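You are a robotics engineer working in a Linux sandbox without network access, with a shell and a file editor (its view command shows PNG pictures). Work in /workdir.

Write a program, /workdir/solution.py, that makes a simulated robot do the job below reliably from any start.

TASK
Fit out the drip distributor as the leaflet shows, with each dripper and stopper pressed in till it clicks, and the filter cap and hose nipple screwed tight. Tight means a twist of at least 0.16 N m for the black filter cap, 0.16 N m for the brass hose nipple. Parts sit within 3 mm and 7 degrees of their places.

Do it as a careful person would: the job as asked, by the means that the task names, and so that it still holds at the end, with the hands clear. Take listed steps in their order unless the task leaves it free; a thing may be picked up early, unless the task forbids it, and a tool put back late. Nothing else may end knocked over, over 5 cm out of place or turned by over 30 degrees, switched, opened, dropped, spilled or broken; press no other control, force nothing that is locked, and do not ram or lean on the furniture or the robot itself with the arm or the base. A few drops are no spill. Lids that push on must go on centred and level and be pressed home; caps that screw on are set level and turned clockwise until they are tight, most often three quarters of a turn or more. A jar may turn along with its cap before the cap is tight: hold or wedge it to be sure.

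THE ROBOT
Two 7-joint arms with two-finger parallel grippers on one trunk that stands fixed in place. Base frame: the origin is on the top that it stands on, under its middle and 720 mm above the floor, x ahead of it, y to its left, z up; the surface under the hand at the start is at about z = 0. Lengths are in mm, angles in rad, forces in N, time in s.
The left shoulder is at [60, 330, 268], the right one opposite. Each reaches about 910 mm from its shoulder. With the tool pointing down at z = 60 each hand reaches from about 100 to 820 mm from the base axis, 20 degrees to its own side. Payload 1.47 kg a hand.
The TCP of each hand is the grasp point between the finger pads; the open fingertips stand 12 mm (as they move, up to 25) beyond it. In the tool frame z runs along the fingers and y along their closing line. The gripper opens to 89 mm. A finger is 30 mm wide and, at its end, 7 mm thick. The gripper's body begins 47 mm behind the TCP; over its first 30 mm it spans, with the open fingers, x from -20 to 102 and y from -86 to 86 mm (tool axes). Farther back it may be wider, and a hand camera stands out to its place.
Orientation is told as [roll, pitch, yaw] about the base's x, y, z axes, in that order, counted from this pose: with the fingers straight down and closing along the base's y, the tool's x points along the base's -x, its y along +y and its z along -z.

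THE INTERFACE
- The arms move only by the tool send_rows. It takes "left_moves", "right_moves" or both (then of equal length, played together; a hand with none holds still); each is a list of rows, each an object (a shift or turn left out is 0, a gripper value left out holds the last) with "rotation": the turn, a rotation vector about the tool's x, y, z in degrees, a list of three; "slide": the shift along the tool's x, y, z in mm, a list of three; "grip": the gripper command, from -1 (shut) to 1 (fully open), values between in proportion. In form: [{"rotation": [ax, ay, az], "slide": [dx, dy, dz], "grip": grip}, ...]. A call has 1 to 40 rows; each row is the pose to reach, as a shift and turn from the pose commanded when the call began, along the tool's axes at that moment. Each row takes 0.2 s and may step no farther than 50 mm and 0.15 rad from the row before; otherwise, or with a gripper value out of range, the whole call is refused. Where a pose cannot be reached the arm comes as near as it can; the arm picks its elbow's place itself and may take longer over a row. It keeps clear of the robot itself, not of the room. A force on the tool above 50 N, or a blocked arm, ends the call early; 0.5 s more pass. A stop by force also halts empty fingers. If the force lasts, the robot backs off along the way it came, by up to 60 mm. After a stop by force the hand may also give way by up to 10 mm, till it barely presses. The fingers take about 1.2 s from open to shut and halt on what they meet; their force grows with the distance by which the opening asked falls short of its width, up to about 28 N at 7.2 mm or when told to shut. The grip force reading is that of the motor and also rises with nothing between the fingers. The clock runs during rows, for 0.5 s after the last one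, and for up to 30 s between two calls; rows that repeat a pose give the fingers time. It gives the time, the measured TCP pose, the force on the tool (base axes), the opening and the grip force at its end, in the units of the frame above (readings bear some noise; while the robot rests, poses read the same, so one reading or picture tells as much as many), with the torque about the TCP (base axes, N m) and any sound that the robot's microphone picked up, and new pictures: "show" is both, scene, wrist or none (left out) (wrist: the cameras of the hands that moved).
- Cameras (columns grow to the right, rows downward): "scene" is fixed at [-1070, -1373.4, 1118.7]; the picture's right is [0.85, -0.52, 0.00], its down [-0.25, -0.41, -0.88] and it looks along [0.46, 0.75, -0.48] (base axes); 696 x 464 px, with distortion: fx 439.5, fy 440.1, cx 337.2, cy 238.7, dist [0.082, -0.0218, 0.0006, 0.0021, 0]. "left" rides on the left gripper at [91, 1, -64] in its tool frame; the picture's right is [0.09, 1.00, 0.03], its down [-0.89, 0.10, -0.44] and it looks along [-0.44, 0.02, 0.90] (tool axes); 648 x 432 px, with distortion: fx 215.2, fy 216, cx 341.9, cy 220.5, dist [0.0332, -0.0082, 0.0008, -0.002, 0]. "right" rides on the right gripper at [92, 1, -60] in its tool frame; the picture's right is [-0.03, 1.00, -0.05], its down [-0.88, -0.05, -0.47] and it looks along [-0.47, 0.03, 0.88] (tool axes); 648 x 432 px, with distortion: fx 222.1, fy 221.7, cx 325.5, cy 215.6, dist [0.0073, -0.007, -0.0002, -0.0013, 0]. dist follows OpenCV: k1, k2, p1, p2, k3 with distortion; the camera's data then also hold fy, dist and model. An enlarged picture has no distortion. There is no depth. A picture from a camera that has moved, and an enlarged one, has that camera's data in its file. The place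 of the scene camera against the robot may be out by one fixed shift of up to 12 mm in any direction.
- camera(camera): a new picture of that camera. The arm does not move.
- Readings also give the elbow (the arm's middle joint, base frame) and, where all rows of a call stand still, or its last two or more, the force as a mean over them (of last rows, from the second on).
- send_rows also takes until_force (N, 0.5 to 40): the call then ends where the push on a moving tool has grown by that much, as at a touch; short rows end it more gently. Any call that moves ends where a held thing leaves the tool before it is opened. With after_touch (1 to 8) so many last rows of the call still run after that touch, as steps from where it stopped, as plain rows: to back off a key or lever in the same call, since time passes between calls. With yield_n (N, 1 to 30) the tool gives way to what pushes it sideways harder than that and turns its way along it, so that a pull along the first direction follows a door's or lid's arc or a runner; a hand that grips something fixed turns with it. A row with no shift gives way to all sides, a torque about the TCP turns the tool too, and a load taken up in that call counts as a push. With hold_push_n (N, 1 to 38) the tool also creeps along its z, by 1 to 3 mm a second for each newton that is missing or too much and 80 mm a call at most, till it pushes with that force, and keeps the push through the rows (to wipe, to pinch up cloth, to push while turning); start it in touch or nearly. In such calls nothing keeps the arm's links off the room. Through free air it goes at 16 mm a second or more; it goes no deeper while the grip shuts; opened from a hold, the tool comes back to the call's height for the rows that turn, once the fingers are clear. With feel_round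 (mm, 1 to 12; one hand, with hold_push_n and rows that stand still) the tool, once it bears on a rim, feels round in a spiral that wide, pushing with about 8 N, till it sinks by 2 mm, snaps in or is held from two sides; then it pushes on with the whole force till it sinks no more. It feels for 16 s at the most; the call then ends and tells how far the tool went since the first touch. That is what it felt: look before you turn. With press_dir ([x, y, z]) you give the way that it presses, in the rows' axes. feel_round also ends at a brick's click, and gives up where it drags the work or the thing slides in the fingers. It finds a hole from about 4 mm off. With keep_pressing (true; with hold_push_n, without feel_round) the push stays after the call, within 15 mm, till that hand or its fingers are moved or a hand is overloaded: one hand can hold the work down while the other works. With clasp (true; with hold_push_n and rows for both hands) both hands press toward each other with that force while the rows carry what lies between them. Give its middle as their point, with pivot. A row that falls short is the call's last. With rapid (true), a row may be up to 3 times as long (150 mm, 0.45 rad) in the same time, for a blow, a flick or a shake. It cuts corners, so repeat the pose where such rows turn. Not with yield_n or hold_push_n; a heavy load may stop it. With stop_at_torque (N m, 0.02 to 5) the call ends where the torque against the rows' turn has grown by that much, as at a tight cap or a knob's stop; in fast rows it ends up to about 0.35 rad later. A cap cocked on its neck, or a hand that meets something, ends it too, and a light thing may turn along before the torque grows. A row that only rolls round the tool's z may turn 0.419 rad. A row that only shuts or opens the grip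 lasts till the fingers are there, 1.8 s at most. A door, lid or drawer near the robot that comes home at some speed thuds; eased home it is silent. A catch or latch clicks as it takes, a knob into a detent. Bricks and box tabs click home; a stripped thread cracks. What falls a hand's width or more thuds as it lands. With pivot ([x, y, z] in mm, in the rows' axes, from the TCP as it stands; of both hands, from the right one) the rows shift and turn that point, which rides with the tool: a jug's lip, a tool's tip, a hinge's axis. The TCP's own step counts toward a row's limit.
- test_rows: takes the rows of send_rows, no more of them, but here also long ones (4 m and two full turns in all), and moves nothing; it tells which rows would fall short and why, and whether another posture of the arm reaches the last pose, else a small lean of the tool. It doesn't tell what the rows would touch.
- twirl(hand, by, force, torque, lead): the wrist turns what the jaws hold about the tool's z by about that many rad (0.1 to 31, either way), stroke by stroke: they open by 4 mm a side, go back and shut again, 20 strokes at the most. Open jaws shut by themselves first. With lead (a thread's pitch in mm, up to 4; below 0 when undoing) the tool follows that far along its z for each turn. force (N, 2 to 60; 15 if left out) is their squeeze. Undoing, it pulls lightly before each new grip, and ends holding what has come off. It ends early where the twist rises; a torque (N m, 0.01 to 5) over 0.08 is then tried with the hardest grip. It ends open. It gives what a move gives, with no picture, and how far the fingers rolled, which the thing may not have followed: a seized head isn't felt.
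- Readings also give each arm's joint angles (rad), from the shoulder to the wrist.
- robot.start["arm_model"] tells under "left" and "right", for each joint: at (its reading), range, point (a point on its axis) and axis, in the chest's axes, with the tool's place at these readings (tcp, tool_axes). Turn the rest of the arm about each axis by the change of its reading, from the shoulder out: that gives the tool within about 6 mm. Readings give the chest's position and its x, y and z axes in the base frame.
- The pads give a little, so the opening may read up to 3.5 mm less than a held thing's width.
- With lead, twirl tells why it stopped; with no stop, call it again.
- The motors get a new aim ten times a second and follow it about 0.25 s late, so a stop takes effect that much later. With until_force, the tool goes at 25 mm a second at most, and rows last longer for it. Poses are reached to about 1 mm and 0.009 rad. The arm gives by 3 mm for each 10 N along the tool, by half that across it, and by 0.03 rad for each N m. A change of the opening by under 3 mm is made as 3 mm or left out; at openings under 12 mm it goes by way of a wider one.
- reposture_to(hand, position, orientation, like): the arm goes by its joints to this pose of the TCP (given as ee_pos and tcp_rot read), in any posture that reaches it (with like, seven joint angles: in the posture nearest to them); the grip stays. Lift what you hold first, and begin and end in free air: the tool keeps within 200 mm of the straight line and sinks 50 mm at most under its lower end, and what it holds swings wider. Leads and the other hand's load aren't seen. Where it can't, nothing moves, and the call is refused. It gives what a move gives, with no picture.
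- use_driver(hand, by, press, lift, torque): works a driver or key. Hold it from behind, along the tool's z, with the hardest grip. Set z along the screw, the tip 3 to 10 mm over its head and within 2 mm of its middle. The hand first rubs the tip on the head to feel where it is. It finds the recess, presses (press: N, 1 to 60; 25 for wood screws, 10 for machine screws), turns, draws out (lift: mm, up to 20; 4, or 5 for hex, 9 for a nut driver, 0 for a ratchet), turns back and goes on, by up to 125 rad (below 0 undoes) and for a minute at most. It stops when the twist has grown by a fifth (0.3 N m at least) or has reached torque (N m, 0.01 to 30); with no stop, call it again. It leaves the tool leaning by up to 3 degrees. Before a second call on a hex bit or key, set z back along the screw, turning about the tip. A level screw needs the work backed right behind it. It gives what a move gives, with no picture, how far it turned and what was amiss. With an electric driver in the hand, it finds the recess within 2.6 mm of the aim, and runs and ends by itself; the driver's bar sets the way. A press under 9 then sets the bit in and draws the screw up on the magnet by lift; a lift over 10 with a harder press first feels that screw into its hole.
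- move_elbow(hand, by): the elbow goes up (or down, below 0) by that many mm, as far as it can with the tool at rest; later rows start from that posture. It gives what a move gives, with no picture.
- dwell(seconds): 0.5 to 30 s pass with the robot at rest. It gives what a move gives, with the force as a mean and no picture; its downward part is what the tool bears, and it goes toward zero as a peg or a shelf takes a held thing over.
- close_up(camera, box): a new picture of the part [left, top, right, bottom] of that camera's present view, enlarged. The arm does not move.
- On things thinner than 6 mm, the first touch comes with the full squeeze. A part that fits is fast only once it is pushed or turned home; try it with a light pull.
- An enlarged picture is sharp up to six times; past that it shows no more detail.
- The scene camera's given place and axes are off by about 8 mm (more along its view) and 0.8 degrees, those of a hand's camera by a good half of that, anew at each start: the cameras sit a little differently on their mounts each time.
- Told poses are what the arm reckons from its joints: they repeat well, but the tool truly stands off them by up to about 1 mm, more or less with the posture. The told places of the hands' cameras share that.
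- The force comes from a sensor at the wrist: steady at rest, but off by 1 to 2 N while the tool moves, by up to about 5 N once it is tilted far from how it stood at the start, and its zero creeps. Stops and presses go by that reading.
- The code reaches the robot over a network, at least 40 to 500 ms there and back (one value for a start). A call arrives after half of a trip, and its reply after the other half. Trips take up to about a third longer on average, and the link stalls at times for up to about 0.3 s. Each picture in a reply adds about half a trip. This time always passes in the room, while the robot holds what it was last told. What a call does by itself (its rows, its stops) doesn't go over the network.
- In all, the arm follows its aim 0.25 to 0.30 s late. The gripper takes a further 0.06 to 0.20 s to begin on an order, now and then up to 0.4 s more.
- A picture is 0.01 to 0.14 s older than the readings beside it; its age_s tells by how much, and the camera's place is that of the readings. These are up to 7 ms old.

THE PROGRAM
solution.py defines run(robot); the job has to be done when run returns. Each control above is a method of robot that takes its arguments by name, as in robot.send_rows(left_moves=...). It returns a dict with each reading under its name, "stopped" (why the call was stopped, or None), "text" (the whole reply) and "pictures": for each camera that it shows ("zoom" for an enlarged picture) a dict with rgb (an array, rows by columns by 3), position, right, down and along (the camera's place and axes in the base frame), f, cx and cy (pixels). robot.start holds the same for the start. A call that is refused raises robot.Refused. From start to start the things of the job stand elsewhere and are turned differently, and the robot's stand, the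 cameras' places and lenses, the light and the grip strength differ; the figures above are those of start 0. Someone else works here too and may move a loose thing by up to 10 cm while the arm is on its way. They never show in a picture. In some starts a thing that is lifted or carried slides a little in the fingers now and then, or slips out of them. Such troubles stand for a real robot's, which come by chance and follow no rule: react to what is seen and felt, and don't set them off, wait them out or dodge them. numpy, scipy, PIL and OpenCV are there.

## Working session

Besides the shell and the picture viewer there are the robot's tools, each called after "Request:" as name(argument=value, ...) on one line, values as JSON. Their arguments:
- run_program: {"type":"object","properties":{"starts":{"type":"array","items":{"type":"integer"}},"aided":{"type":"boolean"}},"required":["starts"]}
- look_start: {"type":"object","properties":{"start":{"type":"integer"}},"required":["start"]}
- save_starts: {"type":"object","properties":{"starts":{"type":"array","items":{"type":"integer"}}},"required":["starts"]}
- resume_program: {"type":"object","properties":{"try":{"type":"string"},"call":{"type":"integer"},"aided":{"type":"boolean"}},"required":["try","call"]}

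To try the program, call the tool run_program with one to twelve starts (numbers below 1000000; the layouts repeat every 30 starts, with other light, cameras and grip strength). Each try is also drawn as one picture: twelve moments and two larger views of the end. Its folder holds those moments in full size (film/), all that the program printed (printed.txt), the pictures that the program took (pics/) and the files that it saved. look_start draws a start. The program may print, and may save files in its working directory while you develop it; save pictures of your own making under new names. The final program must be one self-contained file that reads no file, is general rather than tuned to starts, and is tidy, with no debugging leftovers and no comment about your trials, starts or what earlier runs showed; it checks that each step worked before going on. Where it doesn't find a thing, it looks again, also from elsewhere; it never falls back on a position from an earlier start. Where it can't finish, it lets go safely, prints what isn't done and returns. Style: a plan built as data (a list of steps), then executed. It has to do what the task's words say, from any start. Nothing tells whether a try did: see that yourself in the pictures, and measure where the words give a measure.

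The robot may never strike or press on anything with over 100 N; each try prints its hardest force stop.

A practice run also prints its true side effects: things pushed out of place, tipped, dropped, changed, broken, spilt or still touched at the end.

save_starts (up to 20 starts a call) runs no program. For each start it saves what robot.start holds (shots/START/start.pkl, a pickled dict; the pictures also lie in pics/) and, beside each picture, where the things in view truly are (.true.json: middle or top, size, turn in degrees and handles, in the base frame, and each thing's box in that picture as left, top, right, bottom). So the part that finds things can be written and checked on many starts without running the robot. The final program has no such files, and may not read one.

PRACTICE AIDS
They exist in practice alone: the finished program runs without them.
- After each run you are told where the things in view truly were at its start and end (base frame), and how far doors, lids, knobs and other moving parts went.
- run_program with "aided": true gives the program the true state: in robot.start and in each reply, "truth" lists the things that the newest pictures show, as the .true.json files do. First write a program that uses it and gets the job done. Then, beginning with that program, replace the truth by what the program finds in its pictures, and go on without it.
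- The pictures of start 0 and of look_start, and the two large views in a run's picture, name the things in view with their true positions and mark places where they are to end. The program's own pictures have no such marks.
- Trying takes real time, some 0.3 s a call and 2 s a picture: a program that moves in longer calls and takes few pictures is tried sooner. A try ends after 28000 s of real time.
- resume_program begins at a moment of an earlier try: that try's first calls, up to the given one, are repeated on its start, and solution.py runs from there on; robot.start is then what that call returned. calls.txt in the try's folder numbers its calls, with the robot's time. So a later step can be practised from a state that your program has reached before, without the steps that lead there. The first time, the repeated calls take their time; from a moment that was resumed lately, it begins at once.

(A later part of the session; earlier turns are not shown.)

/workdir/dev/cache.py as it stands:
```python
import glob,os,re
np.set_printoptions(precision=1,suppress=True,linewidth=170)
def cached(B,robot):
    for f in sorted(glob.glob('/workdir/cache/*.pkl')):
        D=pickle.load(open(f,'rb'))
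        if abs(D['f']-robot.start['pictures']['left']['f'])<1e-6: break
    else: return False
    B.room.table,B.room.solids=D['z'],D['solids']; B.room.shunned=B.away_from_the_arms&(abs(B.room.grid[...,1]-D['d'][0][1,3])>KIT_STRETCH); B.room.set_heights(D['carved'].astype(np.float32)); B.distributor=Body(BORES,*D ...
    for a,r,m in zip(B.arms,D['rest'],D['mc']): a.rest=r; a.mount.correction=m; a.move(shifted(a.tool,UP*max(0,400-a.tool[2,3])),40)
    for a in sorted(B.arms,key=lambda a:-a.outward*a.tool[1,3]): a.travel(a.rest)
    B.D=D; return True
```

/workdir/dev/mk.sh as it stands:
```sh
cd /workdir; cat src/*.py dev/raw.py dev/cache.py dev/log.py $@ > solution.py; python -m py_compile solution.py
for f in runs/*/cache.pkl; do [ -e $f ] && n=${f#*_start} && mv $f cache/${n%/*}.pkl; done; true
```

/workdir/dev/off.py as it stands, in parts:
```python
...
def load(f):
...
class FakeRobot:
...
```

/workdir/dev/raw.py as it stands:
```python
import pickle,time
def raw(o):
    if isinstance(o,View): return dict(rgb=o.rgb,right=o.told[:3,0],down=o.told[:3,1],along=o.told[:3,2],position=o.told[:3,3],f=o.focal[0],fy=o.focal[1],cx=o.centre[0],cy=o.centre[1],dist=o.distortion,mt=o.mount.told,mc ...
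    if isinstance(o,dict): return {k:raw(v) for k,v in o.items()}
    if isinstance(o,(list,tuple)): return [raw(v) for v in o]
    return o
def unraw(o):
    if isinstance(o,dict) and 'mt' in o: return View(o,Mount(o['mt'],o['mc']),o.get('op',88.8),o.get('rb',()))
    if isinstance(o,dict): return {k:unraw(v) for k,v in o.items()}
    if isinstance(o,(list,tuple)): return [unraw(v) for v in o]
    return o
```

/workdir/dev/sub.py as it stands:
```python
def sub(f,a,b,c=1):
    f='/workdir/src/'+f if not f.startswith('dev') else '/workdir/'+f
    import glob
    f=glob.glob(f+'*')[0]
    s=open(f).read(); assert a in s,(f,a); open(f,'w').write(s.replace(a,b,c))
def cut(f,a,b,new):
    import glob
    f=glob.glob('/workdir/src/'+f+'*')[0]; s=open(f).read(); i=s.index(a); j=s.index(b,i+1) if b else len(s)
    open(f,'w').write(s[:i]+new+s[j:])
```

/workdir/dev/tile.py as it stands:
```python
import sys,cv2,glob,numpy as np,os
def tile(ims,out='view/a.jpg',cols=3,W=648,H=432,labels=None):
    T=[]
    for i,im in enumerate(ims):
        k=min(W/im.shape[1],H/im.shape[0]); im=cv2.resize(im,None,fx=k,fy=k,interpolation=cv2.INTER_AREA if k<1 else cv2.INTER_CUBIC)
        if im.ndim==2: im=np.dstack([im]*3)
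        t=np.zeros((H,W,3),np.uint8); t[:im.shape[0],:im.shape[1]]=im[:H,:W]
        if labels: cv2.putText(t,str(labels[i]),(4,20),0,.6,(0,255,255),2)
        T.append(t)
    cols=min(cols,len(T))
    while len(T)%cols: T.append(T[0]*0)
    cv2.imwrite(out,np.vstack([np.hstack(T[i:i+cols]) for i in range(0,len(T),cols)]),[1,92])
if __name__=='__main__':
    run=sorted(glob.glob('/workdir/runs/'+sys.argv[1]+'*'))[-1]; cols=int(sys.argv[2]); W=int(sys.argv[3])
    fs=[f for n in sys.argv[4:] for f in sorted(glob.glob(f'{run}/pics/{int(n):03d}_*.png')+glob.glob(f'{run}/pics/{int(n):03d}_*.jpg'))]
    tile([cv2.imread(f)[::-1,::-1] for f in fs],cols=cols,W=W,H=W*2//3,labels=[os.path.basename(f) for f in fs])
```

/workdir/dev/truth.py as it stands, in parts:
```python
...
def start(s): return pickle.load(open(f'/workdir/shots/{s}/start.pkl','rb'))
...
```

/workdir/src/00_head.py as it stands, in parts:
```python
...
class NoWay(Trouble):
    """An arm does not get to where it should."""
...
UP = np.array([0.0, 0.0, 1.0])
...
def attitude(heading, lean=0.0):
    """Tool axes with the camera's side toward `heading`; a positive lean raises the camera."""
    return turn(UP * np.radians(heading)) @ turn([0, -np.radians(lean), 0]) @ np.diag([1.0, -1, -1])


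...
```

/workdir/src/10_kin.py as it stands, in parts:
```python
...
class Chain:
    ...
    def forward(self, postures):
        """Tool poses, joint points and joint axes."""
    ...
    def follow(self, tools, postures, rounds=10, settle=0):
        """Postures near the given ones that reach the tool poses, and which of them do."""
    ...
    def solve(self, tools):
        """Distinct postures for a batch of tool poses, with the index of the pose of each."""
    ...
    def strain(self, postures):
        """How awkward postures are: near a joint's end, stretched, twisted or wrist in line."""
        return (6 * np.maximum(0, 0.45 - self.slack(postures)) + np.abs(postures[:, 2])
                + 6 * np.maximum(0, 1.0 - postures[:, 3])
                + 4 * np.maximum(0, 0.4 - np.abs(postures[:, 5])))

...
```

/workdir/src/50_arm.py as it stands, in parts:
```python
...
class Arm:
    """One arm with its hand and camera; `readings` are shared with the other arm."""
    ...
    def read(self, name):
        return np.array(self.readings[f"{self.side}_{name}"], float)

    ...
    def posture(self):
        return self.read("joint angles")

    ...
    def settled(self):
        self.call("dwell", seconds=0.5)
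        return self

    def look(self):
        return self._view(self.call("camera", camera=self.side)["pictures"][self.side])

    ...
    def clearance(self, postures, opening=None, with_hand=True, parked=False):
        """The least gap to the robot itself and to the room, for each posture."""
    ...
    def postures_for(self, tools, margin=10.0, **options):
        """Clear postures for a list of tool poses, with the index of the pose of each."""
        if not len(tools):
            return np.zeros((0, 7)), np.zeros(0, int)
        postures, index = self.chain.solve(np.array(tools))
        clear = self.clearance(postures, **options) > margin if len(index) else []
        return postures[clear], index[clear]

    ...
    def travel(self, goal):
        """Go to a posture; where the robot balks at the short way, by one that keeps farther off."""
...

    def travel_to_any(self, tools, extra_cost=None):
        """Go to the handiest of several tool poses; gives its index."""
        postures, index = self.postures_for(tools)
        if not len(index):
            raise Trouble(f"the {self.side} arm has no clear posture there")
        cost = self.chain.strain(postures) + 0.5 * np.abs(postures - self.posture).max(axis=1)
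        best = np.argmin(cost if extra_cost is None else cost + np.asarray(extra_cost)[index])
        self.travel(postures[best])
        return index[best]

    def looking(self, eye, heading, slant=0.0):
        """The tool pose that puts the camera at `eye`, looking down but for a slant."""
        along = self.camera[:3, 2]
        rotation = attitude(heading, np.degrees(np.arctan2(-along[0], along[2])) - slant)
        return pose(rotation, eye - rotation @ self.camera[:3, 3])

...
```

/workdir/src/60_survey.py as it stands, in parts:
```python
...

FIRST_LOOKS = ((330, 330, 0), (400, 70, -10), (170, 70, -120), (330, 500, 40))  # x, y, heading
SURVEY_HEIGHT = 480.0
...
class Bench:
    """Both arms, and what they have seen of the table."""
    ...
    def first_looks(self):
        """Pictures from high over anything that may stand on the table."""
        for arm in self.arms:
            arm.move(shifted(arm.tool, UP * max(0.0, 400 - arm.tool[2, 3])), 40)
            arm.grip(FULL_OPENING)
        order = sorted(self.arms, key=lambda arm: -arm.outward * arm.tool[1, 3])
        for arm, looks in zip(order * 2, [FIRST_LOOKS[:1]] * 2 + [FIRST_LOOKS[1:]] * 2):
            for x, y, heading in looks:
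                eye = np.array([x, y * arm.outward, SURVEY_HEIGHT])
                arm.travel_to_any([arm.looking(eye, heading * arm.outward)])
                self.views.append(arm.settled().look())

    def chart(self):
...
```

Request:
run_program(starts=[37,44,45,47,48,49,50,68])

```text
start 37: the program ran to its end; ended at 3489 s after 2313 calls; force stops 0; side effects: none; picture: runs/041_start37/film.png
truly, at the start (base frame, mm): mesh filter middle [249.0, 170.0, 25.0], turned -21.0 degrees; red dripper middle [380.0, -94.0, 8.0], turned 45.0 degrees; green dripper middle [303.0, -255.0, 9.0], turned 126.0 degrees; white stopper middle [234.0, -75.0, 7.0], turned -15.0 degrees; red dripper middle [130.0, -77.0, 9.0], turned 97.0 degrees; blue dripper middle [314.0, -175.0, 9.0], turned -20.0 degrees; white stopper middle [215.0, -207.0, 7.0], turned 150.0 degrees; red dripper middle [10.0, -183.0, 9.0], turned 76.0 degrees; blue dripper middle [334.0, -92.0, 9.0], turned -80.0 degrees; black filter cap middle [28.0, 197.0, 17.0], turned 35.0 degrees; brass hose nipple middle [302.0, 273.0, 11.0], turned -60.0 degrees; drip distributor leaflet middle [548.0, 181.0, 129.0], turned -90.0 degrees; pump piston leaflet middle [458.0, -355.0, 129.0], turned -86.0 degrees; red valve disc middle [266.0, -331.0, 4.0], turned -58.0 degrees; brass spreader middle [155.0, -228.0, 9.0], turned -119.0 degrees; black piston nut middle [228.0, -391.0, 6.0], turned -100.0 degrees
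truly, at the end (base frame, mm): mesh filter middle [172.0, 180.0, 52.0], turned -30.0 degrees; red dripper middle [146.0, 27.0, 56.0], turned 51.0 degrees; green dripper middle [187.0, 74.0, 56.0], turned -72.0 degrees; white stopper middle [143.0, 71.0, 52.0], turned -156.0 degrees; red dripper middle [193.0, -15.0, 56.0], turned -42.0 degrees; white stopper middle [190.0, 30.0, 52.0], turned 17.0 degrees; red dripper middle [184.0, 119.0, 56.0], turned -36.0 degrees; blue dripper middle [136.0, 154.0, 36.0], turned -70.0 degrees; black filter cap middle [-113.0, -53.0, 17.0], turned -47.0 degrees; brass hose nipple middle [125.0, 209.0, 56.0], turned -27.0 degrees
FAILED filter cap at the well search too long
FAILED blue dripper at the front port 1 the blue dripper could not be brought to its seat
FAILED blue dripper at the front port 4 the blue dripper could not be brought to its seat
The drip distributor is fitted out.

start 44: the program ran to its end; ended at 3695 s after 1991 calls; force stops 0; side effects: dh red on the floor; picture: runs/041_start44/film.png
truly, at the start (base frame, mm): mesh filter middle [428.0, 64.0, 24.0], turned -53.0 degrees; red dripper middle [438.0, -390.0, 7.0], turned -131.0 degrees; green dripper middle [247.0, -360.0, 7.0], turned -162.0 degrees; white stopper middle [162.0, -478.0, 5.0], turned -120.0 degrees; red dripper middle [246.0, -531.0, 7.0], turned -95.0 degrees; blue dripper middle [66.0, -417.0, 7.0], turned 22.0 degrees; white stopper middle [95.0, -500.0, 5.0], turned -118.0 degrees; red dripper middle [314.0, -362.0, 7.0], turned 10.0 degrees; blue dripper middle [340.0, -554.0, 7.0], turned -162.0 degrees; black filter cap middle [145.0, 37.0, 16.0], turned 165.0 degrees; brass hose nipple middle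 [152.0, -187.0, 9.0], turned -150.0 degrees; drip distributor leaflet middle [579.0, -148.0, 124.0], turned -90.0 degrees; steel hoop middle [408.0, 202.0, 4.0], turned -67.0 degrees; black piston nut middle [243.0, -686.0, 5.0], turned -43.0 degrees; brass spreader middle [168.0, -564.0, 8.0], turned -65.0 degrees; split leather middle [208.0, -882.0, 3.0], turned -113.0 degrees
truly, at the end (base frame, mm): mesh filter middle [264.0, -105.0, 52.0], turned -115.0 degrees; green dripper middle [268.0, -214.0, 56.0], turned 37.0 degrees; white stopper middle [266.0, -261.0, 51.0], turned 130.0 degrees; red dripper middle [269.0, -168.0, 56.0], turned -45.0 degrees; blue dripper middle [223.0, -167.0, 56.0], turned -64.0 degrees; white stopper middle [221.0, -213.0, 51.0], turned 147.0 degrees; red dripper middle [220.0, -259.0, 56.0], turned 70.0 degrees; blue dripper middle [218.0, -305.0, 56.0], turned -94.0 degrees; black filter cap middle [96.0, 57.0, 16.0], turned -69.0 degrees; brass hose nipple middle [219.0, -70.0, 56.0], turned 145.0 degrees; berry press pan middle [284.0, 470.0, 89.0], turned -92.0 degrees
FAILED filter cap at the well search too long
FAILED red dripper at the back port 4 search too long
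The drip distributor is fitted out.

start 45: the program ran to its end; ended at 3995 s after 3154 calls; force stops 0; side effects: none; picture: runs/041_start45/film.png
truly, at the start (base frame, mm): mesh filter middle [268.0, -98.0, 22.0], turned -115.0 degrees; red dripper middle [225.0, -641.0, 4.0], turned -29.0 degrees; green dripper middle [31.0, -536.0, 5.0], turned -99.0 degrees; white stopper middle [305.0, -675.0, 2.0], turned -47.0 degrees; red dripper middle [123.0, -653.0, 5.0], turned -63.0 degrees; blue dripper middle [123.0, -518.0, 5.0], turned 61.0 degrees; white stopper middle [381.0, -644.0, 3.0], turned -157.0 degrees; red dripper middle [378.0, -699.0, 6.0], turned 142.0 degrees; blue dripper middle [413.0, -507.0, 6.0], turned -163.0 degrees; black filter cap middle [49.0, -237.0, 14.0], turned -143.0 degrees; brass hose nipple middle [434.0, -324.0, 7.0], turned -87.0 degrees; steel hoop middle [427.0, 42.0, 2.0], turned -55.0 degrees; brass spreader middle [208.0, -745.0, 4.0], turned -117.0 degrees; pressing plate middle [225.0, 66.0, 41.0], turned -104.0 degrees; red yoke middle [326.0, 166.0, 2.0], turned 2.0 degrees; drip distributor leaflet middle [600.0, -280.0, 136.0], turned -85.0 degrees
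truly, at the end (base frame, mm): mesh filter middle [257.0, -323.0, 47.0], turned 175.0 degrees; red dripper middle [282.0, -314.0, 54.0], turned -72.0 degrees; green dripper middle [271.0, -513.0, 4.0], turned 130.0 degrees; white stopper middle [284.0, -408.0, 50.0], turned 27.0 degrees; blue dripper middle [123.0, -518.0, 5.0], turned 61.0 degrees; white stopper middle [501.0, -488.0, 3.0], turned 98.0 degrees; blue dripper middle [238.0, -457.0, 54.0], turned 79.0 degrees; black filter cap middle [272.0, -249.0, 65.0], turned 78.0 degrees; brass hose nipple middle [223.0, -217.0, 54.0], turned -1.0 degrees
FAILED mesh filter at the well search too long
FAILED red dripper at the front port 3 search too long
FAILED red dripper at the back port 4 search too long
FAILED blue dripper at the front port 1 the blue dripper could not be brought to its seat
FAILED green dripper at the back port 2 the green dripper could not be brought to its seat
FAILED white stopper at the front port 2 the white stopper could not be brought to its seat
The drip distributor is fitted out.

start 47: the program ran to its end; ended at 50 s after 26 calls; force stops 0; side effects: none; picture: runs/041_start47/film.png
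truly, at the start (base frame, mm): mesh filter middle [156.0, -198.0, 24.0], turned 77.0 degrees; red dripper middle [334.0, -445.0, 8.0], turned -26.0 degrees; green dripper middle [55.0, -500.0, 8.0], turned -151.0 degrees; white stopper middle [303.0, -583.0, 6.0], turned 46.0 degrees; red dripper middle [418.0, -603.0, 8.0], turned 127.0 degrees; blue dripper middle [406.0, -418.0, 8.0], turned -138.0 degrees; white stopper middle [450.0, -462.0, 6.0], turned 126.0 degrees; red dripper middle [212.0, -444.0, 8.0], turned 66.0 degrees; blue dripper middle [174.0, -516.0, 8.0], turned 88.0 degrees; black filter cap middle [406.0, -224.0, 16.0], turned 174.0 degrees; brass hose nipple middle [73.0, -109.0, 10.0], turned 144.0 degrees; steel hoop middle [372.0, 71.0, 7.0], turned -129.0 degrees; brass spreader middle [243.0, -676.0, 9.0], turned -117.0 degrees; drip distributor leaflet middle [630.0, -195.0, 139.0], turned -91.0 degrees; pressing plate middle [229.0, 174.0, 49.0], turned -114.0 degrees; split leather middle [290.0, -911.0, 5.0], turned -60.0 degrees
truly, at the end (base frame, mm): mesh filter middle [156.0, -198.0, 24.0], turned 77.0 degrees; red dripper middle [334.0, -445.0, 8.0], turned -26.0 degrees; green dripper middle [55.0, -500.0, 8.0], turned -151.0 degrees; white stopper middle [303.0, -583.0, 6.0], turned 46.0 degrees; red dripper middle [418.0, -603.0, 8.0], turned 127.0 degrees; blue dripper middle [406.0, -418.0, 8.0], turned -138.0 degrees; red dripper middle [212.0, -444.0, 8.0], turned 66.0 degrees; blue dripper middle [174.0, -516.0, 8.0], turned 88.0 degrees; black filter cap middle [406.0, -224.0, 16.0], turned 174.0 degrees; brass hose nipple middle [73.0, -109.0, 10.0], turned 144.0 degrees; steel hoop middle [372.0, 71.0, 7.0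], turned -129.0 degrees; brass spreader middle [243.0, -676.0, 9.0], turned -117.0 degrees; drip distributor leaflet middle [630.0, -195.0, 139.0], turned -91.0 degrees; pressing plate middle [229.0, 174.0, 49.0], turned -114.0 degrees; split leather middle [290.0, -911.0, 5.0], turned -60.0 degrees; red yoke middle [282.0, 277.0, 7.0], turned 3.0 degrees
Stopped: the right arm has no clear posture there. Not done: hose nipple at the inlet, mesh filter at the well, filter cap at the well, red dripper at the back port 1, red dripper at the front port 3, red dripper at the back port 4, blue dripper at the front port 1, blue dripper at the front port 4, green dripper at the back port 2, white stopper at the front port 2, white stopper at the back port 3.

start 48: the program ran to its end; ended at 4387 s after 2430 calls; force stops 0; side effects: dh red on the floor; picture: runs/041_start48/film.png
truly, at the start (base frame, mm): mesh filter middle [169.0, 612.0, 22.0], turned 154.0 degrees; red dripper middle [204.0, 237.0, 4.0], turned -105.0 degrees; green dripper middle [218.0, 95.0, 4.0], turned 15.0 degrees; white stopper middle [156.0, 39.0, 3.0], turned -93.0 degrees; red dripper middle [392.0, 212.0, 4.0], turned -55.0 degrees; blue dripper middle [93.0, 236.0, 4.0], turned -113.0 degrees; white stopper middle [512.0, 186.0, 2.0], turned 89.0 degrees; blue dripper middle [130.0, 175.0, 7.0], turned -79.0 degrees; black filter cap middle [407.0, 463.0, 14.0], turned 164.0 degrees; brass hose nipple middle [351.0, 502.0, 7.0], turned -175.0 degrees; pump piston leaflet middle [517.0, -52.0, 121.0], turned -89.0 degrees; drip distributor leaflet middle [581.0, 465.0, 121.0], turned -80.0 degrees; red valve disc middle [329.0, -17.0, -1.0], turned -79.0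 degrees; black piston nut middle [290.0, -75.0, 1.0], turned -68.0 degrees; brass spreader middle [208.0, 13.0, 4.0], turned -58.0 degrees; new leather middle [351.0, -148.0, 0.0], turned -106.0 degrees
truly, at the end (base frame, mm): red dripper middle [270.0, 437.0, 56.0], turned -72.0 degrees; green dripper middle [271.0, 389.0, 56.0], turned 3.0 degrees; white stopper middle [223.0, 388.0, 51.0], turned 106.0 degrees; red dripper middle [223.0, 340.0, 56.0], turned -61.0 degrees; blue dripper middle [224.0, 292.0, 56.0], turned 110.0 degrees; white stopper middle [381.0, 361.0, 7.0], turned -67.0 degrees; blue dripper middle [222.0, 437.0, 56.0], turned 49.0 degrees; black filter cap middle [261.0, 503.0, 67.0], turned -101.0 degrees; brass hose nipple middle [212.0, 537.0, 56.0], turned -96.0 degrees; wire guard middle [499.0, -394.0, 45.0], turned -179.0 degrees
FAILED red dripper at the back port 4 search too long
FAILED white stopper at the back port 3 the white stopper could not be brought to its seat
The drip distributor is fitted out.

start 49: the program ran to its end; ended at 58 s after 34 calls; force stops 0; side effects: none; picture: runs/041_start49/film.png
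truly, at the start (base frame, mm): mesh filter middle [317.0, 698.0, 25.0], turned -49.0 degrees; red dripper middle [495.0, 221.0, 8.0], turned 149.0 degrees; green dripper middle [287.0, 287.0, 8.0], turned 148.0 degrees; white stopper middle [410.0, 114.0, 6.0], turned 130.0 degrees; red dripper middle [333.0, 287.0, 8.0], turned -45.0 degrees; blue dripper middle [249.0, 165.0, 8.0], turned -124.0 degrees; white stopper middle [429.0, 271.0, 6.0], turned 21.0 degrees; red dripper middle [414.0, 185.0, 8.0], turned -84.0 degrees; black filter cap middle [143.0, 520.0, 17.0], turned -117.0 degrees; brass hose nipple middle [469.0, 453.0, 10.0], turned 59.0 degrees; pump piston leaflet middle [529.0, -24.0, 121.0], turned -93.0 degrees; black piston nut middle [377.0, -57.0, 5.0], turned -106.0 degrees; red valve disc middle [350.0, 64.0, 3.0], turned -68.0 degrees; drip distributor leaflet middle [672.0, 438.0, 121.0], turned -97.0 degrees; new leather middle [352.0, -127.0, 4.0], turned -139.0 degrees; brass spreader middle [190.0, 59.0, 8.0], turned -68.0 degrees
truly, at the end (base frame, mm): mesh filter middle [317.0, 698.0, 25.0], turned -49.0 degrees; red dripper middle [495.0, 221.0, 8.0], turned 149.0 degrees; green dripper middle [287.0, 287.0, 8.0], turned 148.0 degrees; white stopper middle [410.0, 114.0, 6.0], turned 130.0 degrees; red dripper middle [333.0, 287.0, 8.0], turned -45.0 degrees; blue dripper middle [249.0, 165.0, 8.0], turned -124.0 degrees; white stopper middle [429.0, 271.0, 6.0], turned 21.0 degrees; red dripper middle [414.0, 185.0, 8.0], turned -84.0 degrees; blue dripper middle [133.0, 169.0, 8.0], turned -94.0 degrees; black filter cap middle [143.0, 520.0, 17.0], turned -117.0 degrees; brass hose nipple middle [469.0, 453.0, 10.0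], turned 59.0 degrees; pump piston leaflet middle [529.0, -24.0, 121.0], turned -93.0 degrees; black piston nut middle [377.0, -57.0, 5.0], turned -106.0 degrees; red valve disc middle [350.0, 64.0, 3.0], turned -68.0 degrees; drip distributor leaflet middle [672.0, 438.0, 121.0], turned -97.0 degrees; new leather middle [352.0, -127.0, 4.0], turned -139.0 degrees
Stopped: the right arm has no clear posture there. Not done: hose nipple at the inlet, mesh filter at the well, filter cap at the well, red dripper at the back port 1, red dripper at the front port 3, red dripper at the back port 4, blue dripper at the front port 1, blue dripper at the front port 4, green dripper at the back port 2, white stopper at the front port 2, white stopper at the back port 3.

start 50: the program ran to its end; ended at 3273 s after 2182 calls; force stops 0; side effects: none; picture: runs/041_start50/film.png
truly, at the start (base frame, mm): mesh filter middle [441.0, 348.0, 17.0], turned -49.0 degrees; red dripper middle [426.0, 96.0, 1.0], turned 136.0 degrees; green dripper middle [379.0, -3.0, 1.0], turned -74.0 degrees; white stopper middle [111.0, 143.0, -1.0], turned -176.0 degrees; red dripper middle [370.0, -59.0, 1.0], turned -17.0 degrees; blue dripper middle [135.0, 85.0, 1.0], turned 50.0 degrees; white stopper middle [224.0, 25.0, -1.0], turned 147.0 degrees; red dripper middle [167.0, 167.0, 1.0], turned 153.0 degrees; blue dripper middle [359.0, 145.0, 1.0], turned 16.0 degrees; black filter cap middle [395.0, 430.0, 9.0], turned -150.0 degrees; brass hose nipple middle [467.0, 446.0, 3.0], turned 60.0 degrees; pump piston leaflet middle [500.0, -168.0, 128.0], turned -94.0 degrees; red valve disc middle [334.0, -114.0, -3.0], turned -93.0 degrees; brass spreader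 middle [172.0, 3.0, 2.0], turned -45.0 degrees; drip distributor leaflet middle [654.0, 277.0, 128.0], turned -97.0 degrees; black piston nut middle [254.0, -213.0, -1.0], turned -151.0 degrees
truly, at the end (base frame, mm): red dripper middle [286.0, 212.0, 46.0], turned 86.0 degrees; green dripper middle [292.0, 297.0, 46.0], turned 115.0 degrees; white stopper middle [250.0, 301.0, 42.0], turned -20.0 degrees; red dripper middle [246.0, 258.0, 46.0], turned -31.0 degrees; blue dripper middle [253.0, 343.0, 46.0], turned 27.0 degrees; white stopper middle [289.0, 254.0, 42.0], turned -65.0 degrees; red dripper middle [296.0, 340.0, 46.0], turned -38.0 degrees; blue dripper middle [243.0, 215.0, 46.0], turned 33.0 degrees; black filter cap middle [293.0, 399.0, 56.0], turned -158.0 degrees; brass hose nipple middle [252.0, 433.0, 46.0], turned 170.0 degrees; short wall middle [452.0, -479.0, 43.0], turned 176.0 degrees; wire guard middle [450.0, -507.0, 43.0], turned 176.0 degrees
The drip distributor is fitted out.

start 68: the program ran to its end; ended at 64 s after 35 calls; force stops 0; side effects: none; picture: runs/041_start68/film.png
truly, at the start (base frame, mm): red dripper middle [111.0, -554.0, 1.0], turned -78.0 degrees; green dripper middle [91.0, -489.0, 1.0], turned -5.0 degrees; white stopper middle [267.0, -615.0, -1.0], turned 93.0 degrees; red dripper middle [317.0, -570.0, 1.0], turned 166.0 degrees; blue dripper middle [377.0, -431.0, 1.0], turned -140.0 degrees; white stopper middle [367.0, -600.0, -1.0], turned 74.0 degrees; red dripper middle [243.0, -434.0, 0.0], turned 46.0 degrees; blue dripper middle [373.0, -557.0, 1.0], turned -1.0 degrees; black filter cap middle [107.0, -249.0, 9.0], turned -8.0 degrees; brass hose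 nipple middle [331.0, -152.0, 3.0], turned 80.0 degrees; drip distributor leaflet middle [589.0, -118.0, 125.0], turned -90.0 degrees; brass spreader middle [161.0, -644.0, 1.0], turned -80.0 degrees; red valve disc middle [303.0, -694.0, -4.0], turned -107.0 degrees; black piston nut middle [287.0, -806.0, -1.0], turned -141.0 degrees; steel hoop middle [379.0, 140.0, -1.0], turned -74.0 degrees; new leather middle [361.0, -820.0, -3.0], turned -37.0 degrees
truly, at the end (base frame, mm): mesh filter middle [185.0, -97.0, 17.0], turned -85.0 degrees; red dripper middle [111.0, -554.0, 1.0], turned -78.0 degrees; green dripper middle [91.0, -489.0, 1.0], turned -5.0 degrees; white stopper middle [267.0, -615.0, -1.0], turned 93.0 degrees; red dripper middle [317.0, -570.0, 1.0], turned 166.0 degrees; blue dripper middle [377.0, -431.0, 1.0], turned -140.0 degrees; white stopper middle [367.0, -600.0, -1.0], turned 74.0 degrees; red dripper middle [243.0, -434.0, 0.0], turned 46.0 degrees; blue dripper middle [373.0, -557.0, 1.0], turned -1.0 degrees; black filter cap middle [107.0, -249.0, 9.0], turned -8.0 degrees; brass hose nipple middle [331.0, -152.0, 3.0], turned 80.0 degrees; drip distributor leaflet middle [589.0, -118.0, 125.0], turned -90.0 degrees; brass spreader middle [161.0, -644.0, 1.0], turned -80.0 degrees; red valve disc middle [303.0, -694.0, -4.0], turned -107.0 degrees; black piston nut middle [287.0, -806.0, -1.0], turned -141.0 degrees; steel hoop middle [379.0, 140.0, -1.0], turned -74.0 degrees
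Stopped: the left arm has no clear posture there. Not done: hose nipple at the inlet, mesh filter at the well, filter cap at the well, red dripper at the back port 1, red dripper at the front port 3, red dripper at the back port 4, blue dripper at the front port 1, blue dripper at the front port 4, green dripper at the back port 2, white stopper at the front port 2, white stopper at the back port 3.
```

```bash
cd /workdir && sh dev/mk.sh; cat > dev/t21.py <<'E'
exec(open('/workdir/dev/off.py').read())
def setq(a,q):
    t=a.chain.forward(q)[0][0]; a.readings[a.side+'_joint angles']=q; a.readings[a.side+'_ee_pos']=t[:3,3]; a.readings[a.side+'_tcp_rot']=Rotation.from_matrix(t[:3,:3]@attitude(180)).as_euler('xyz')
Arm._hop=lambda a,s,e:setq(a,e)
Arm.move=lambda a,t,*x:setq(a,a.chain.follow(t[None],a.posture[None],30)[0][0])
Arm.grip=lambda a,o:None; Arm.settled=lambda a:a; Arm.look=lambda a:(a.side,a.posture,a.clearance(a.posture)[0],a.chain.strain(a.posture[None])[0])
for f in sorted(glob.glob('shots/*/start.pkl'),key=lambda f:int(f.split('/')[1])):
    st=pickle.load(open(f,'rb')); B=Bench(FakeRobot(st)); t0=time.time()
    try: B.first_looks(); print(f[6:-10],'ok',round(time.time()-t0),min(v[2] for v in B.views).round(),end=' | ')
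    except Trouble as e: print('\n',f,e,len(B.views),st['left_ee_pos'],st['right_ee_pos'],B.views[-2:])
E
python dev/t21.py
```

```text
0 ok 0 21.0 | 1 ok 0 20.0 | 2 ok 0 21.0 | 3 ok 0 22.0 | 4 ok 0 22.0 | 5 ok 0 19.0 | 
 shots/6/start.pkl the right arm has no clear posture there 4 [454.7, -88.3, 286.7] [68.2, -730.3, 326.8] [('right', array([ 0.72, -0.64,  0.12,  2.36, -0.31,  0.99,  0.78]), np.float64(30.7255859375), np.float64(0.12270956185244873)), ('right', array([ 0.92, -0.93, -0.22,  2.44,  0.36,  1.48, -1.33]), np.float64(18.471865324406934), np.float64(0.22015680517929187))]
7 ok 0 21.0 | 
 shots/8/start.pkl the right arm has no clear posture there 4 [389.5, -38.4, 294.6] [187.1, -710.0, 216.2] [('right', array([ 0.73, -0.64,  0.12,  2.34, -0.3 ,  1.02,  0.77]), np.float64(30.7255859375), np.float64(0.12384400923563148)), ('right', array([ 0.92, -0.93, -0.22,  2.43,  0.35,  1.5 , -1.32]), np.float64(19.72254948990829), np.float64(0.21913997301170818))]

 shots/9/start.pkl the left arm has no clear posture there 7 [460.3, -49.0, 234.3] [68.1, -730.0, 279.0] [('left', array([ 0.71, -0.64,  0.12,  2.36, -0.33,  0.96,  0.78]), np.float64(28.313186645507812), np.float64(0.12075822946500353)), ('left', array([ 0.93, -0.92, -0.22,  2.44,  0.39,  1.47, -1.33]), np.float64(18.27616985901733), np.float64(0.22199039445145055))]
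10 ok 0 24.0 | 11 ok 0 19.0 | 12 ok 0 22.0 | 
 shots/13/start.pkl the right arm has no clear posture there 4 [390.2, -34.4, 321.7] [356.6, -532.1, 347.1] [('right', array([ 0.73, -0.64,  0.12,  2.34, -0.29,  1.03,  0.76]), np.float64(30.7255859375), np.float64(0.11883152136824147)), ('right', array([ 0.92, -0.92, -0.22,  2.41,  0.34,  1.5 , -1.32]), np.float64(20.498566285919907), np.float64(0.21941884946053727))]
14 ok 0 21.0 | 15 ok 0 19.0 | 16 ok 0 18.0 | 17 ok 0 21.0 | 18 ok 0 23.0 | 19 ok 0 18.0 | 20 ok 0 19.0 | 21 ok 0 21.0 | 22 ok 0 21.0 | 23 ok 0 19.0 | 
 shots/24/start.pkl the right arm has no clear posture there 7 [68.2, 730.5, 298.2] [461.9, 0.4, 306.8] [('right', array([ 0.85, -0.62,  0.04,  2.3 , -0.32,  1.1 ,  0.8 ]), np.float64(28.313186645507812), np.float64(0.03525011892068726)), ('right', array([ 0.91, -0.92, -0.2 ,  2.4 ,  0.3 ,  1.52, -1.31]), np.float64(20.609467470319416), np.float64(0.2033227667360576))]
25 ok 0 21.0 | 
 shots/26/start.pkl the right arm has no clear posture there 4 [463.0, -9.4, 364.3] [68.6, -730.3, 367.2] [('right', array([ 0.72, -0.65,  0.12,  2.38, -0.33,  0.96,  0.79]), np.float64(28.313186645507812), np.float64(0.12476218932948017)), ('right', array([ 0.92, -0.93, -0.23,  2.44,  0.38,  1.47, -1.34]), np.float64(18.48947926541875), np.float64(0.23079678049393249))]
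27 ok 0 22.0 | 28 ok 0 22.0 | 29 ok 0 25.0 | 30 ok 0 23.0 | 31 ok 0 19.0 | 37 ok 0 19.0 | 39 ok 0 18.0 | 46 ok 0 19.0 | 55 ok 0 20.0 | 60 ok 0 19.0 | 67 ok 0 19.0 | 
 shots/90/start.pkl the right arm has no clear posture there 4 [499.8, -2.6, 278.7] [68.8, -730.3, 300.6] [('right', array([ 0.85, -0.62,  0.04,  2.31, -0.32,  1.1 ,  0.8 ]), np.float64(28.313186645507812), np.float64(0.03506422340065362)), ('right', array([ 0.91, -0.92, -0.2 ,  2.4 ,  0.3 ,  1.52, -1.31]), np.float64(20.555919580415832), np.float64(0.2039082227605778))]
97 ok 0 19.0 | 1003 ok 0 22.0 | 
 shots/1004/start.pkl the left arm has no clear posture there 7 [385.9, -68.6, 331.8] [68.5, -730.4, 357.6] [('left', array([ 0.71, -0.65,  0.12,  2.38, -0.33,  0.95,  0.78]), np.float64(27.537986755371094), np.float64(0.12110471231311462)), ('left', array([ 0.93, -0.93, -0.23,  2.45,  0.39,  1.46, -1.33]), np.float64(17.52234095385269), np.float64(0.22707130529368136))]

 shots/1005/start.pkl the right arm has no clear posture there 4 [388.9, -45.3, 277.8] [67.6, -730.4, 277.5] [('right', array([ 0.84, -0.63,  0.04,  2.32, -0.34,  1.08,  0.8 ]), np.float64(28.313186645507812), np.float64(0.035875977835869786)), ('right', array([ 0.91, -0.91, -0.21,  2.4 ,  0.32,  1.51, -1.32]), np.float64(20.81804275307259), np.float64(0.21083159123835524))]
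1006 ok 0 21.0 | 1007 ok 0 21.0 | 1008 ok 0 22.0 | 
 shots/1009/start.pkl the left arm has no clear posture there 4 [352.8, 419.2, 351.2] [462.8, 6.6, 322.7] [('left', array([ 0.84, -0.63,  0.04,  2.33, -0.35,  1.05,  0.81]), np.float64(28.313186645507812), np.float64(0.036499170658612516)), ('left', array([ 0.92, -0.92, -0.21,  2.42,  0.33,  1.5 , -1.32]), np.float64(18.672204751624335), np.float64(0.21259799666530232))]
1010 ok 0 19.0 | 1011 ok 0 21.0 | 1012 ok 0 24.0 | 
```

```bash
cd /workdir && for n in 47 49 68; do cat runs/041_start$n/log.txt; awk '{printf "%s ",$4}' runs/041_start$n/calls.txt; echo; done
```

```text
36 TROUBLE the right arm has no clear posture there
50 END 201 MB 0.98
send_rows send_rows send_rows send_rows reposture_to reposture_to reposture_to reposture_to dwell camera reposture_to reposture_to dwell camera reposture_to reposture_to dwell camera reposture_to dwell camera reposture_to reposture_to reposture_to reposture_to reposture_to 
50 TROUBLE the right arm has no clear posture there
58 END 202 MB 1.19
send_rows send_rows send_rows send_rows reposture_to reposture_to dwell camera reposture_to reposture_to reposture_to dwell camera reposture_to reposture_to dwell camera reposture_to dwell camera reposture_to reposture_to dwell camera reposture_to reposture_to dwell camera reposture_to dwell camera reposture_to reposture_to reposture_to 
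54 TROUBLE the left arm has no clear posture there
64 END 202 MB 1.1
send_rows send_rows send_rows send_rows reposture_to reposture_to reposture_to dwell camera reposture_to reposture_to dwell camera reposture_to reposture_to dwell camera reposture_to reposture_to dwell camera reposture_to reposture_to dwell camera reposture_to reposture_to dwell camera reposture_to dwell camera reposture_to reposture_to reposture_to 
```

```bash
cd /workdir && cat > /tmp/a.py <<'E'
exec(open('/workdir/dev/off.py').read())
for n in(6,7,9):
    st=pickle.load(open(f'shots/{n}/start.pkl','rb')); B=Bench(FakeRobot(st))
    for a in B.arms:
        q,i=a.chain.solve(np.array([a.looking(np.array([330,500*a.outward,480]),h*a.outward) for h in(20,40,60)])); print(n,a.side,[(int(j),p[[0,6]],c.round()) for j,p,c in zip(i,q,a.clearance(q))])
print(a.chain.low,a.chain.high)
E
python /tmp/a.py
```

```text
6 left [(0, array([-1.13,  2.42]), np.float64(32.0)), (0, array([-0.65, -0.35]), np.float64(-6.0)), (0, array([-1.65, -1.01]), np.float64(-29.0)), (1, array([0.04, 0.63]), np.float64(-13.0)), (1, array([ 0.05, -2.5 ]), np.float64(29.0)), (2, array([-0.45,  0.72]), np.float64(11.0)), (2, array([0.12, 1.09]), np.float64(10.0))]
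6 right [(0, array([-1.1 ,  2.42]), np.float64(29.0)), (0, array([-0.65, -0.35]), np.float64(-12.0)), (0, array([-1.6 , -0.99]), np.float64(-34.0)), (1, array([0.05, 0.66]), np.float64(-16.0)), (1, array([0.34, 0.85]), np.float64(-27.0)), (2, array([0.12, 1.11]), np.float64(9.0))]
7 left [(0, array([-1.11,  2.39]), np.float64(29.0)), (0, array([-0.66, -0.38]), np.float64(-7.0)), (0, array([-1.59, -1.  ]), np.float64(-26.0)), (1, array([-1.43,  2.68]), np.float64(33.0)), (1, array([0.04, 0.63]), np.float64(-20.0)), (2, array([-0.46,  0.72]), np.float64(4.0)), (2, array([0.11, 1.09]), np.float64(4.0))]
7 right [(0, array([-1.11,  2.42]), np.float64(29.0)), (0, array([-0.65, -0.35]), np.float64(-8.0)), (0, array([-1.6 , -0.99]), np.float64(-29.0)), (1, array([0.04, 0.64]), np.float64(-15.0)), (1, array([ 0.03, -2.49]), np.float64(30.0)), (2, array([-0.45,  0.73]), np.float64(8.0)), (2, array([0.12, 1.1 ]), np.float64(9.0))]
9 left [(0, array([-1.08,  2.42]), np.float64(28.0)), (0, array([-0.65, -0.36]), np.float64(-10.0)), (0, array([-1.6, -1. ]), np.float64(-32.0)), (1, array([0.05, 0.66]), np.float64(-18.0)), (1, array([0.35, 0.85]), np.float64(-29.0)), (2, array([-0.46,  0.74]), np.float64(7.0)), (2, array([0.11, 1.11]), np.float64(9.0))]
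9 right [(0, array([-1.14,  2.41]), np.float64(32.0)), (0, array([-1.6 , -0.98]), np.float64(-28.0)), (0, array([-0.65, -0.35]), np.float64(-8.0)), (0, array([-1.65, -1.02]), np.float64(-30.0)), (1, array([0.04, 0.63]), np.float64(-14.0)), (1, array([ 0.06, -2.49]), np.float64(30.0)), (2, array([-0.44,  0.73]), np.float64(8.0)), (2, array([0.12, 1.09]), np.float64(10.0))]
[-3.05 -2.02 -3.05 -0.05 -3.05 -1.66 -3.05] [3.05 2.06 3.05 3.16 3.05 3.11 3.05]
```

```bash
cd /workdir && cat > /tmp/e.py <<'E'
exec(open('dev/sub.py').read())
sub('60','(330, 500, 40))','(330, 500, 20))')
sub('60','''                arm.travel_to_any([arm.looking(eye, heading * arm.outward)])
                self.views.append(arm.settled().look())
''','''                with suppress(NoWay):
                    arm.travel_to_any([arm.looking(eye + UP * rise, heading * arm.outward + aside)
                                       for rise in (0, 30) for aside in (0, -20, 20, -40, 40)])
                    self.views.append(arm.settled().look())
''')
cut('50','    def travel_to_any','    def looking','''    def travel_to_any(self, tools):
        """Go to one of several tool poses: the earlier in the list and the handier, the better."""
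        postures, index = self.postures_for(tools)
        if not len(index):
            raise NoWay(f"the {self.side} arm has no clear posture there")
        cost = index / 2 + self.chain.strain(postures) + np.abs(postures - self.posture).max(axis=1) / 2
        self.travel(postures[cost.argmin()])

''')
E
python /tmp/e.py; sed -i "s/print(f\[6:-10\],'ok',/print(f[6:-10],len(B.views),/" dev/t21.py; python dev/t21.py; echo; python dev/ins.py '041*' 2>&1| sed 's/\( tw\)\{3,\}/ tw+/g; s/ R\b//g; s/ <d>//g; s/FR\[[^]]*\]/FR/g; s/ p1[07]//g; s/ p24//g' | cut -c1-260
```

```text
0 8 0 21.0 | 1 8 0 20.0 | 2 8 0 13.0 | 3 8 0 10.0 | 4 8 0 13.0 | 5 8 0 10.0 | 6 8 0 11.0 | 7 8 0 13.0 | 8 8 0 14.0 | 9 8 0 12.0 | 10 8 0 11.0 | 11 8 0 11.0 | 12 8 0 10.0 | 13 8 0 10.0 | 14 8 0 11.0 | 15 8 0 19.0 | 16 8 0 10.0 | 17 8 0 11.0 | 18 8 0 10.0 | 19 8 0 10.0 | 20 8 0 10.0 | 21 8 0 13.0 | 22 8 0 13.0 | 23 8 0 10.0 | 24 8 0 11.0 | 25 8 0 13.0 | 26 8 0 13.0 | 27 8 0 11.0 | 28 8 0 11.0 | 29 8 0 13.0 | 30 8 0 15.0 | 31 8 0 11.0 | 37 8 0 11.0 | 39 8 0 11.0 | 46 8 0 10.0 | 55 8 0 20.0 | 60 8 0 13.0 | 67 8 0 13.0 | 90 8 0 11.0 | 97 8 0 13.0 | 1003 8 0 13.0 | 1004 8 0 10.0 | 1005 8 0 21.0 | 1006 8 0 13.0 | 1007 8 0 13.0 | 1008 8 0 10.0 | 1009 8 0 11.0 | 1010 8 0 13.0 | 1011 8 0 11.0 | 1012 8 0 13.0 | 
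041_start37
 13 hose nipple |r r90 <DROP [302. 264.  85.]> |r r-75 laid |l d57 B laid |r d-30 t14.7 FR tw+ H-0.23
 544 mesh filter |l d40 t2.6 H-0.02
 621 filter cap |l d57 <DROP [-126.   77.  244.]> thud ? ? ? ? ? ? ? ? ? ? ? ? ? ? ? ? ? ? ? ? ? ? ? ? ? ? ? <FAILED search too long>
 1167 red dripper |r r110 skew-88 <DROP [ -7.  -4. 669.]> thud, ? |l r150 laid |l d-30 t5.1 snap
 1385 red dripper |l r90 <DROP [294.  -1. 133.]> thud ? |r r-90 laid |l d-30 t11.2 FR snap
 1611 red dripper |r d-30 <DROP [247.  58. 106.]> ? |r r-90 laid |r d-30 t11.1 snap FR
 1832 blue dripper |r d-30 <DROP [143. 121. 174.]> thud <neither hand gets at the blue dripper> <neither hand gets at the blue dripper> <neither hand gets at the blue dripper> <neither hand gets at the blue dripper> <neither hand gets at the blue dripper> <nei
 2159 blue dripper <neither hand gets at the blue dripper> <neither hand gets at the blue dripper> <neither hand gets at the blue dripper> <neither hand gets at the blue dripper> <neither hand gets at the blue dripper> <neither hand gets at the blue dripper> <
 2440 green dripper |l r105 <DROP [ 330. -200.  229.]> thud ? |l d-45 <the fingers met something on their way t> |l r75 <the fingers met something on their way t> |l r90 skew-72 <the fingers met something on their way t> |l s40 t6.9 ? |l d-45 t13.2 FR snap
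 2841 white stopper |l r-110 skew72 laid |l d-30 <DROP [341.  81. 110.]> ? |l r75 laid |l d-30 t12.7 snap FR
 3089 white stopper ? ? ? |r s20 |r s40 |l r70 skew55 <DROP [ 303. -295.  277.]> thud ? ? ? ? |r r-60 laid |r d-37 t11.8 snap FR
 3489 END 277 MB 522.24
041_start44
 154 hose nipple |l d50 <DROP [ 148. -180.   92.]> |l d50 B |r r-75 laid |l d-37 t15.7 FR tw+ H-0.71
 524 mesh filter |l d0 t3.4 H-0.52
 610 filter cap |l d15 <DROP [244. -85. 175.]> ? |l r150 <the filter cap is no longer where it was> |l r135 <the filter cap is no longer where it was> |l r150 <the filter cap is no longer where it was> |r s20 t22.4 |l s-20 t22.2 |r s40 t21. |r r150 <the filter
 1631 red dripper |r r-75 laid |l d-37 <DROP [519.   8. 523.]> thud, ? |r d-37 t13.5 FR snap
 1851 red dripper |r r110 skew72 laid |r d-45 <DROP [ 424. -373.  255.]> thud ? |r r90 skew72 laid |l d-37 t6.4 snap
 2098 red dripper ? ? ? ? ? ? ? ? ? ? ? ? ? ? ? ? ? ? ? ? ? ? ? ? ? ? ? ? <FAILED search too long>
 2593 blue dripper |r r90 skew88 B |r r-50 skew-88 B |r r50 skew72 <the right hand fell short> <the right hand fell short> |r r-30 skew-72 <DROP [ 458. -559.  279.]> thud ? |r r-75 laid |l d-30 t5.1 snap
 2846 blue dripper |r r-90 <DROP [ 418. -396.  100.]> ? |r d65 t5.4 snap
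 2991 green dripper |r r130 skew72 <DROP [ 484. -368.   99.]> ? |l r70 skew72 laid |l d-37 t12.3 FR snap
 3224 white stopper |r r105 <DROP [ 190. -711.  166.]> thud ? |r r-90 laid |r d-37 t5.3 snap
 3426 white stopper ? ? ? |r r90 skew-72 <DROP [ 321. -611.  198.]> thud ? |r r90 laid |l d-37 t4.8 snap
 3695 END 298 MB 511.52
041_start45
 124 hose nipple |l r90 <DROP [ 394. -289.   83.]> ? |r r90 laid |l d-30 t14.7 FR tw <the right hand fell short> H7.28 tw <the right hand fell short> H6.58 tw+ H0.18
 545 mesh filter ? |l d-15 <DROP [ 275. -246.  168.]> ? ? ? ? ? ? ? ? ? ? ? ? ? ? ? ? ? ? ? ? ? ? ? ? ? ? <FAILED search too long>
 896 filter cap ? ? ? ? ? ? ? ? ? ? ? |r d-37 t14.5 FR tw+ H-0.12
 1230 red dripper |r r-105 <DROP [ 495. -714.  277.]> thud ? |r r-90 laid |r d-37 t5. snap
 1381 red dripper |r r-90 laid |r d65 <DROP [  94. -803.  146.]> thud ? ? ? ? ? ? ? ? ? ? ? ? ? ? ? ? ? ? ? ? ? ? ? ? ? ? <FAILED search too long>
 1777 red dripper ? ? ? ? ? ? ? ? ? ? ? ? ? ? ? ? ? ? ? ? ? ? ? ? ? ? ? ? <FAILED search too long>
 2122 blue dripper |r r-90 <DROP [ 405. -510.   95.]> |r r-90 laid |r d50 <the hand met something over the seat> laid |r d50 <the hand met something over the seat> <the hand met something over the seat> laid |r d50 <the hand met something over the seat> <the h
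 2718 blue dripper |r d65 <DROP [ 467. -458.   75.]> ? |r r-90 laid |r d-45 t4.9 snap
 2854 green dripper |r r-120 laid |r d-30 <DROP [ 309. -544.  201.]> thud ? <neither hand gets at the green dripper> <neither hand gets at the green dripper> <neither hand gets at the green dripper> <neither hand gets at the green dripper> <neither hand gets a
 3211 white stopper |r r-90 <DROP [ 399. -526.   83.]> ? |r r90 laid |r d-30 <the hand met something over the seat> <the hand met something over the seat> laid |r d-30 <the hand met something over the seat> <the hand met something over the seat> laid |r d-30 <
 3793 white stopper |r d-37 <DROP [ 408. -429.  260.]> thud ? |r d40 STOP <the right arm was stopped: stopped (righ> ? |r r-90 laid |r d-37 t5.2 snap
 3995 END 297 MB 622.77
041_start47

041_start48
 160 hose nipple |l r-90 <DROP [381. 374. 133.]> thud ? |l r-90 laid |l d-45 t11.2 tw+ H0.21
 503 mesh filter |l d-15 t37. FR H1.28
 596 filter cap ? |l d-30 t15.4 FR tw+ H0.07
 815 red dripper |r r105 laid |l d-37 <DROP [549. 148. 535.]> thud, ? |r s-20 ? |r s0 <the right hand fell short> <the right hand fell short> <the right hand fell short> ? |l r-90 laid |l d-37 t5.3 snap
 1245 red dripper |l d-45 <DROP [476. 165. 341.]> thud ? |r d57 <the fingers met something on their way t> |l d-37 t5.1 snap
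 1455 red dripper ? ? ? ? ? ? ? ? ? ? ? ? ? ? ? ? ? ? ? ? ? ? ? ? ? ? ? ? <FAILED search too long>
 2059 blue dripper |r r105 <the right hand fell short> <DROP [376. 316. 318.]> thud ? |r r90 skew55 laid |l d65 t9.9 <the blue dripper did not go into its sea> t6.4 H2.43 p15 snap p27
 2348 blue dripper |l r70 skew88 B |l r-70 skew-88 B |l r-130 skew88 <the left hand fell short> <the left hand fell short> <the left hand fell short> <the left hand fell short> <the left hand fell short> |l r-130 skew72 laid |r d65 <DROP [279. 301. 114.]> ? |r
 2748 green dripper |r r-90 laid |r d-45 <DROP [296. 378. 122.]> ? ? ? |r r90 skew72 laid |l d-37 t13. FR snap
 3107 white stopper |r r90 <DROP [254. 191.  98.]> |r r-90 laid |l d-37 t14. FR snap
 3358 white stopper |l r-130 skew72 <DROP [410. 296.  88.]> |l r150 <the white stopper is no longer where it > ? |r r150 laid |l r150 laid |l r150 laid |l r150 laid |l r150 laid |l r150 laid |l r150 laid |l r150 laid |l r150 laid |l r150 laid |l r150 laid |l r
 4386 END 306 MB 489.74
041_start49

041_start50
 132 hose nipple |l r-75 <DROP [393. 284.  95.]> ? ? |l r-90 skew72 laid |r d-30 t14. FR tw+ H0.39
 492 mesh filter |l d40 <DROP [309. 396. 180.]> thud ? |l r-105 <the fingers met something on their way t> |l r-90 skew55 laid |l r75 STOP <the left arm was stopped: stopped (left > |l r75 <the mesh filter is no longer where it wa> ? ? |r r-75 laid |l r-75 lai
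 880 filter cap |l d-30 t15.7 FR tw+ H0.17
 1069 red dripper |r r-110 skew-72 <DROP [441. 140.  79.]> ? |r r90 laid |r d65 t8.6 snap pop H2.03 p15 snap p27
 1302 red dripper |l r90 laid |r d-30 <DROP [254. 278. 117.]> ? |r d-45 t15.9 FR <the red dripper did not go into its seat> t15.8 FR snap
 1513 red dripper ? ? ? ? ? ? ? ? ? ? |l r-130 skew-88 laid |l d-30 <DROP [498. 512. 173.]> thud ? |l r90 laid |l d-30 t4.9 snap
 1888 blue dripper ? |l r75 laid |r d-30 <DROP [258. 318. 152.]> ? |r r-90 laid |l d-30 t15.2 FR snap
 2145 blue dripper |r r45 <the blue dripper is no longer where it w> |r r90 skew72 <DROP [325. 242. 106.]> ? |l r-90 laid |l d-30 t7.1 snap
 2365 green dripper |r d-37 <DROP [299. 220. 158.]> ? ? ? ? ? ? ? ? ? ? |l r50 skew-72 laid |l d-30 t13. FR snap
 2710 white stopper |r r-105 <DROP [297. 119.  81.]> ? |r r90 laid |l d-30 t4.8 snap
 2894 white stopper ? ? ? ? ? ? ? ? ? ? |l r-90 laid |l d-37 <DROP [627. 199. 348.]> thud ? ? ? |l r-90 laid |r d-30 t7.6 snap
 3273 END 302 MB 400.15
041_start68
```

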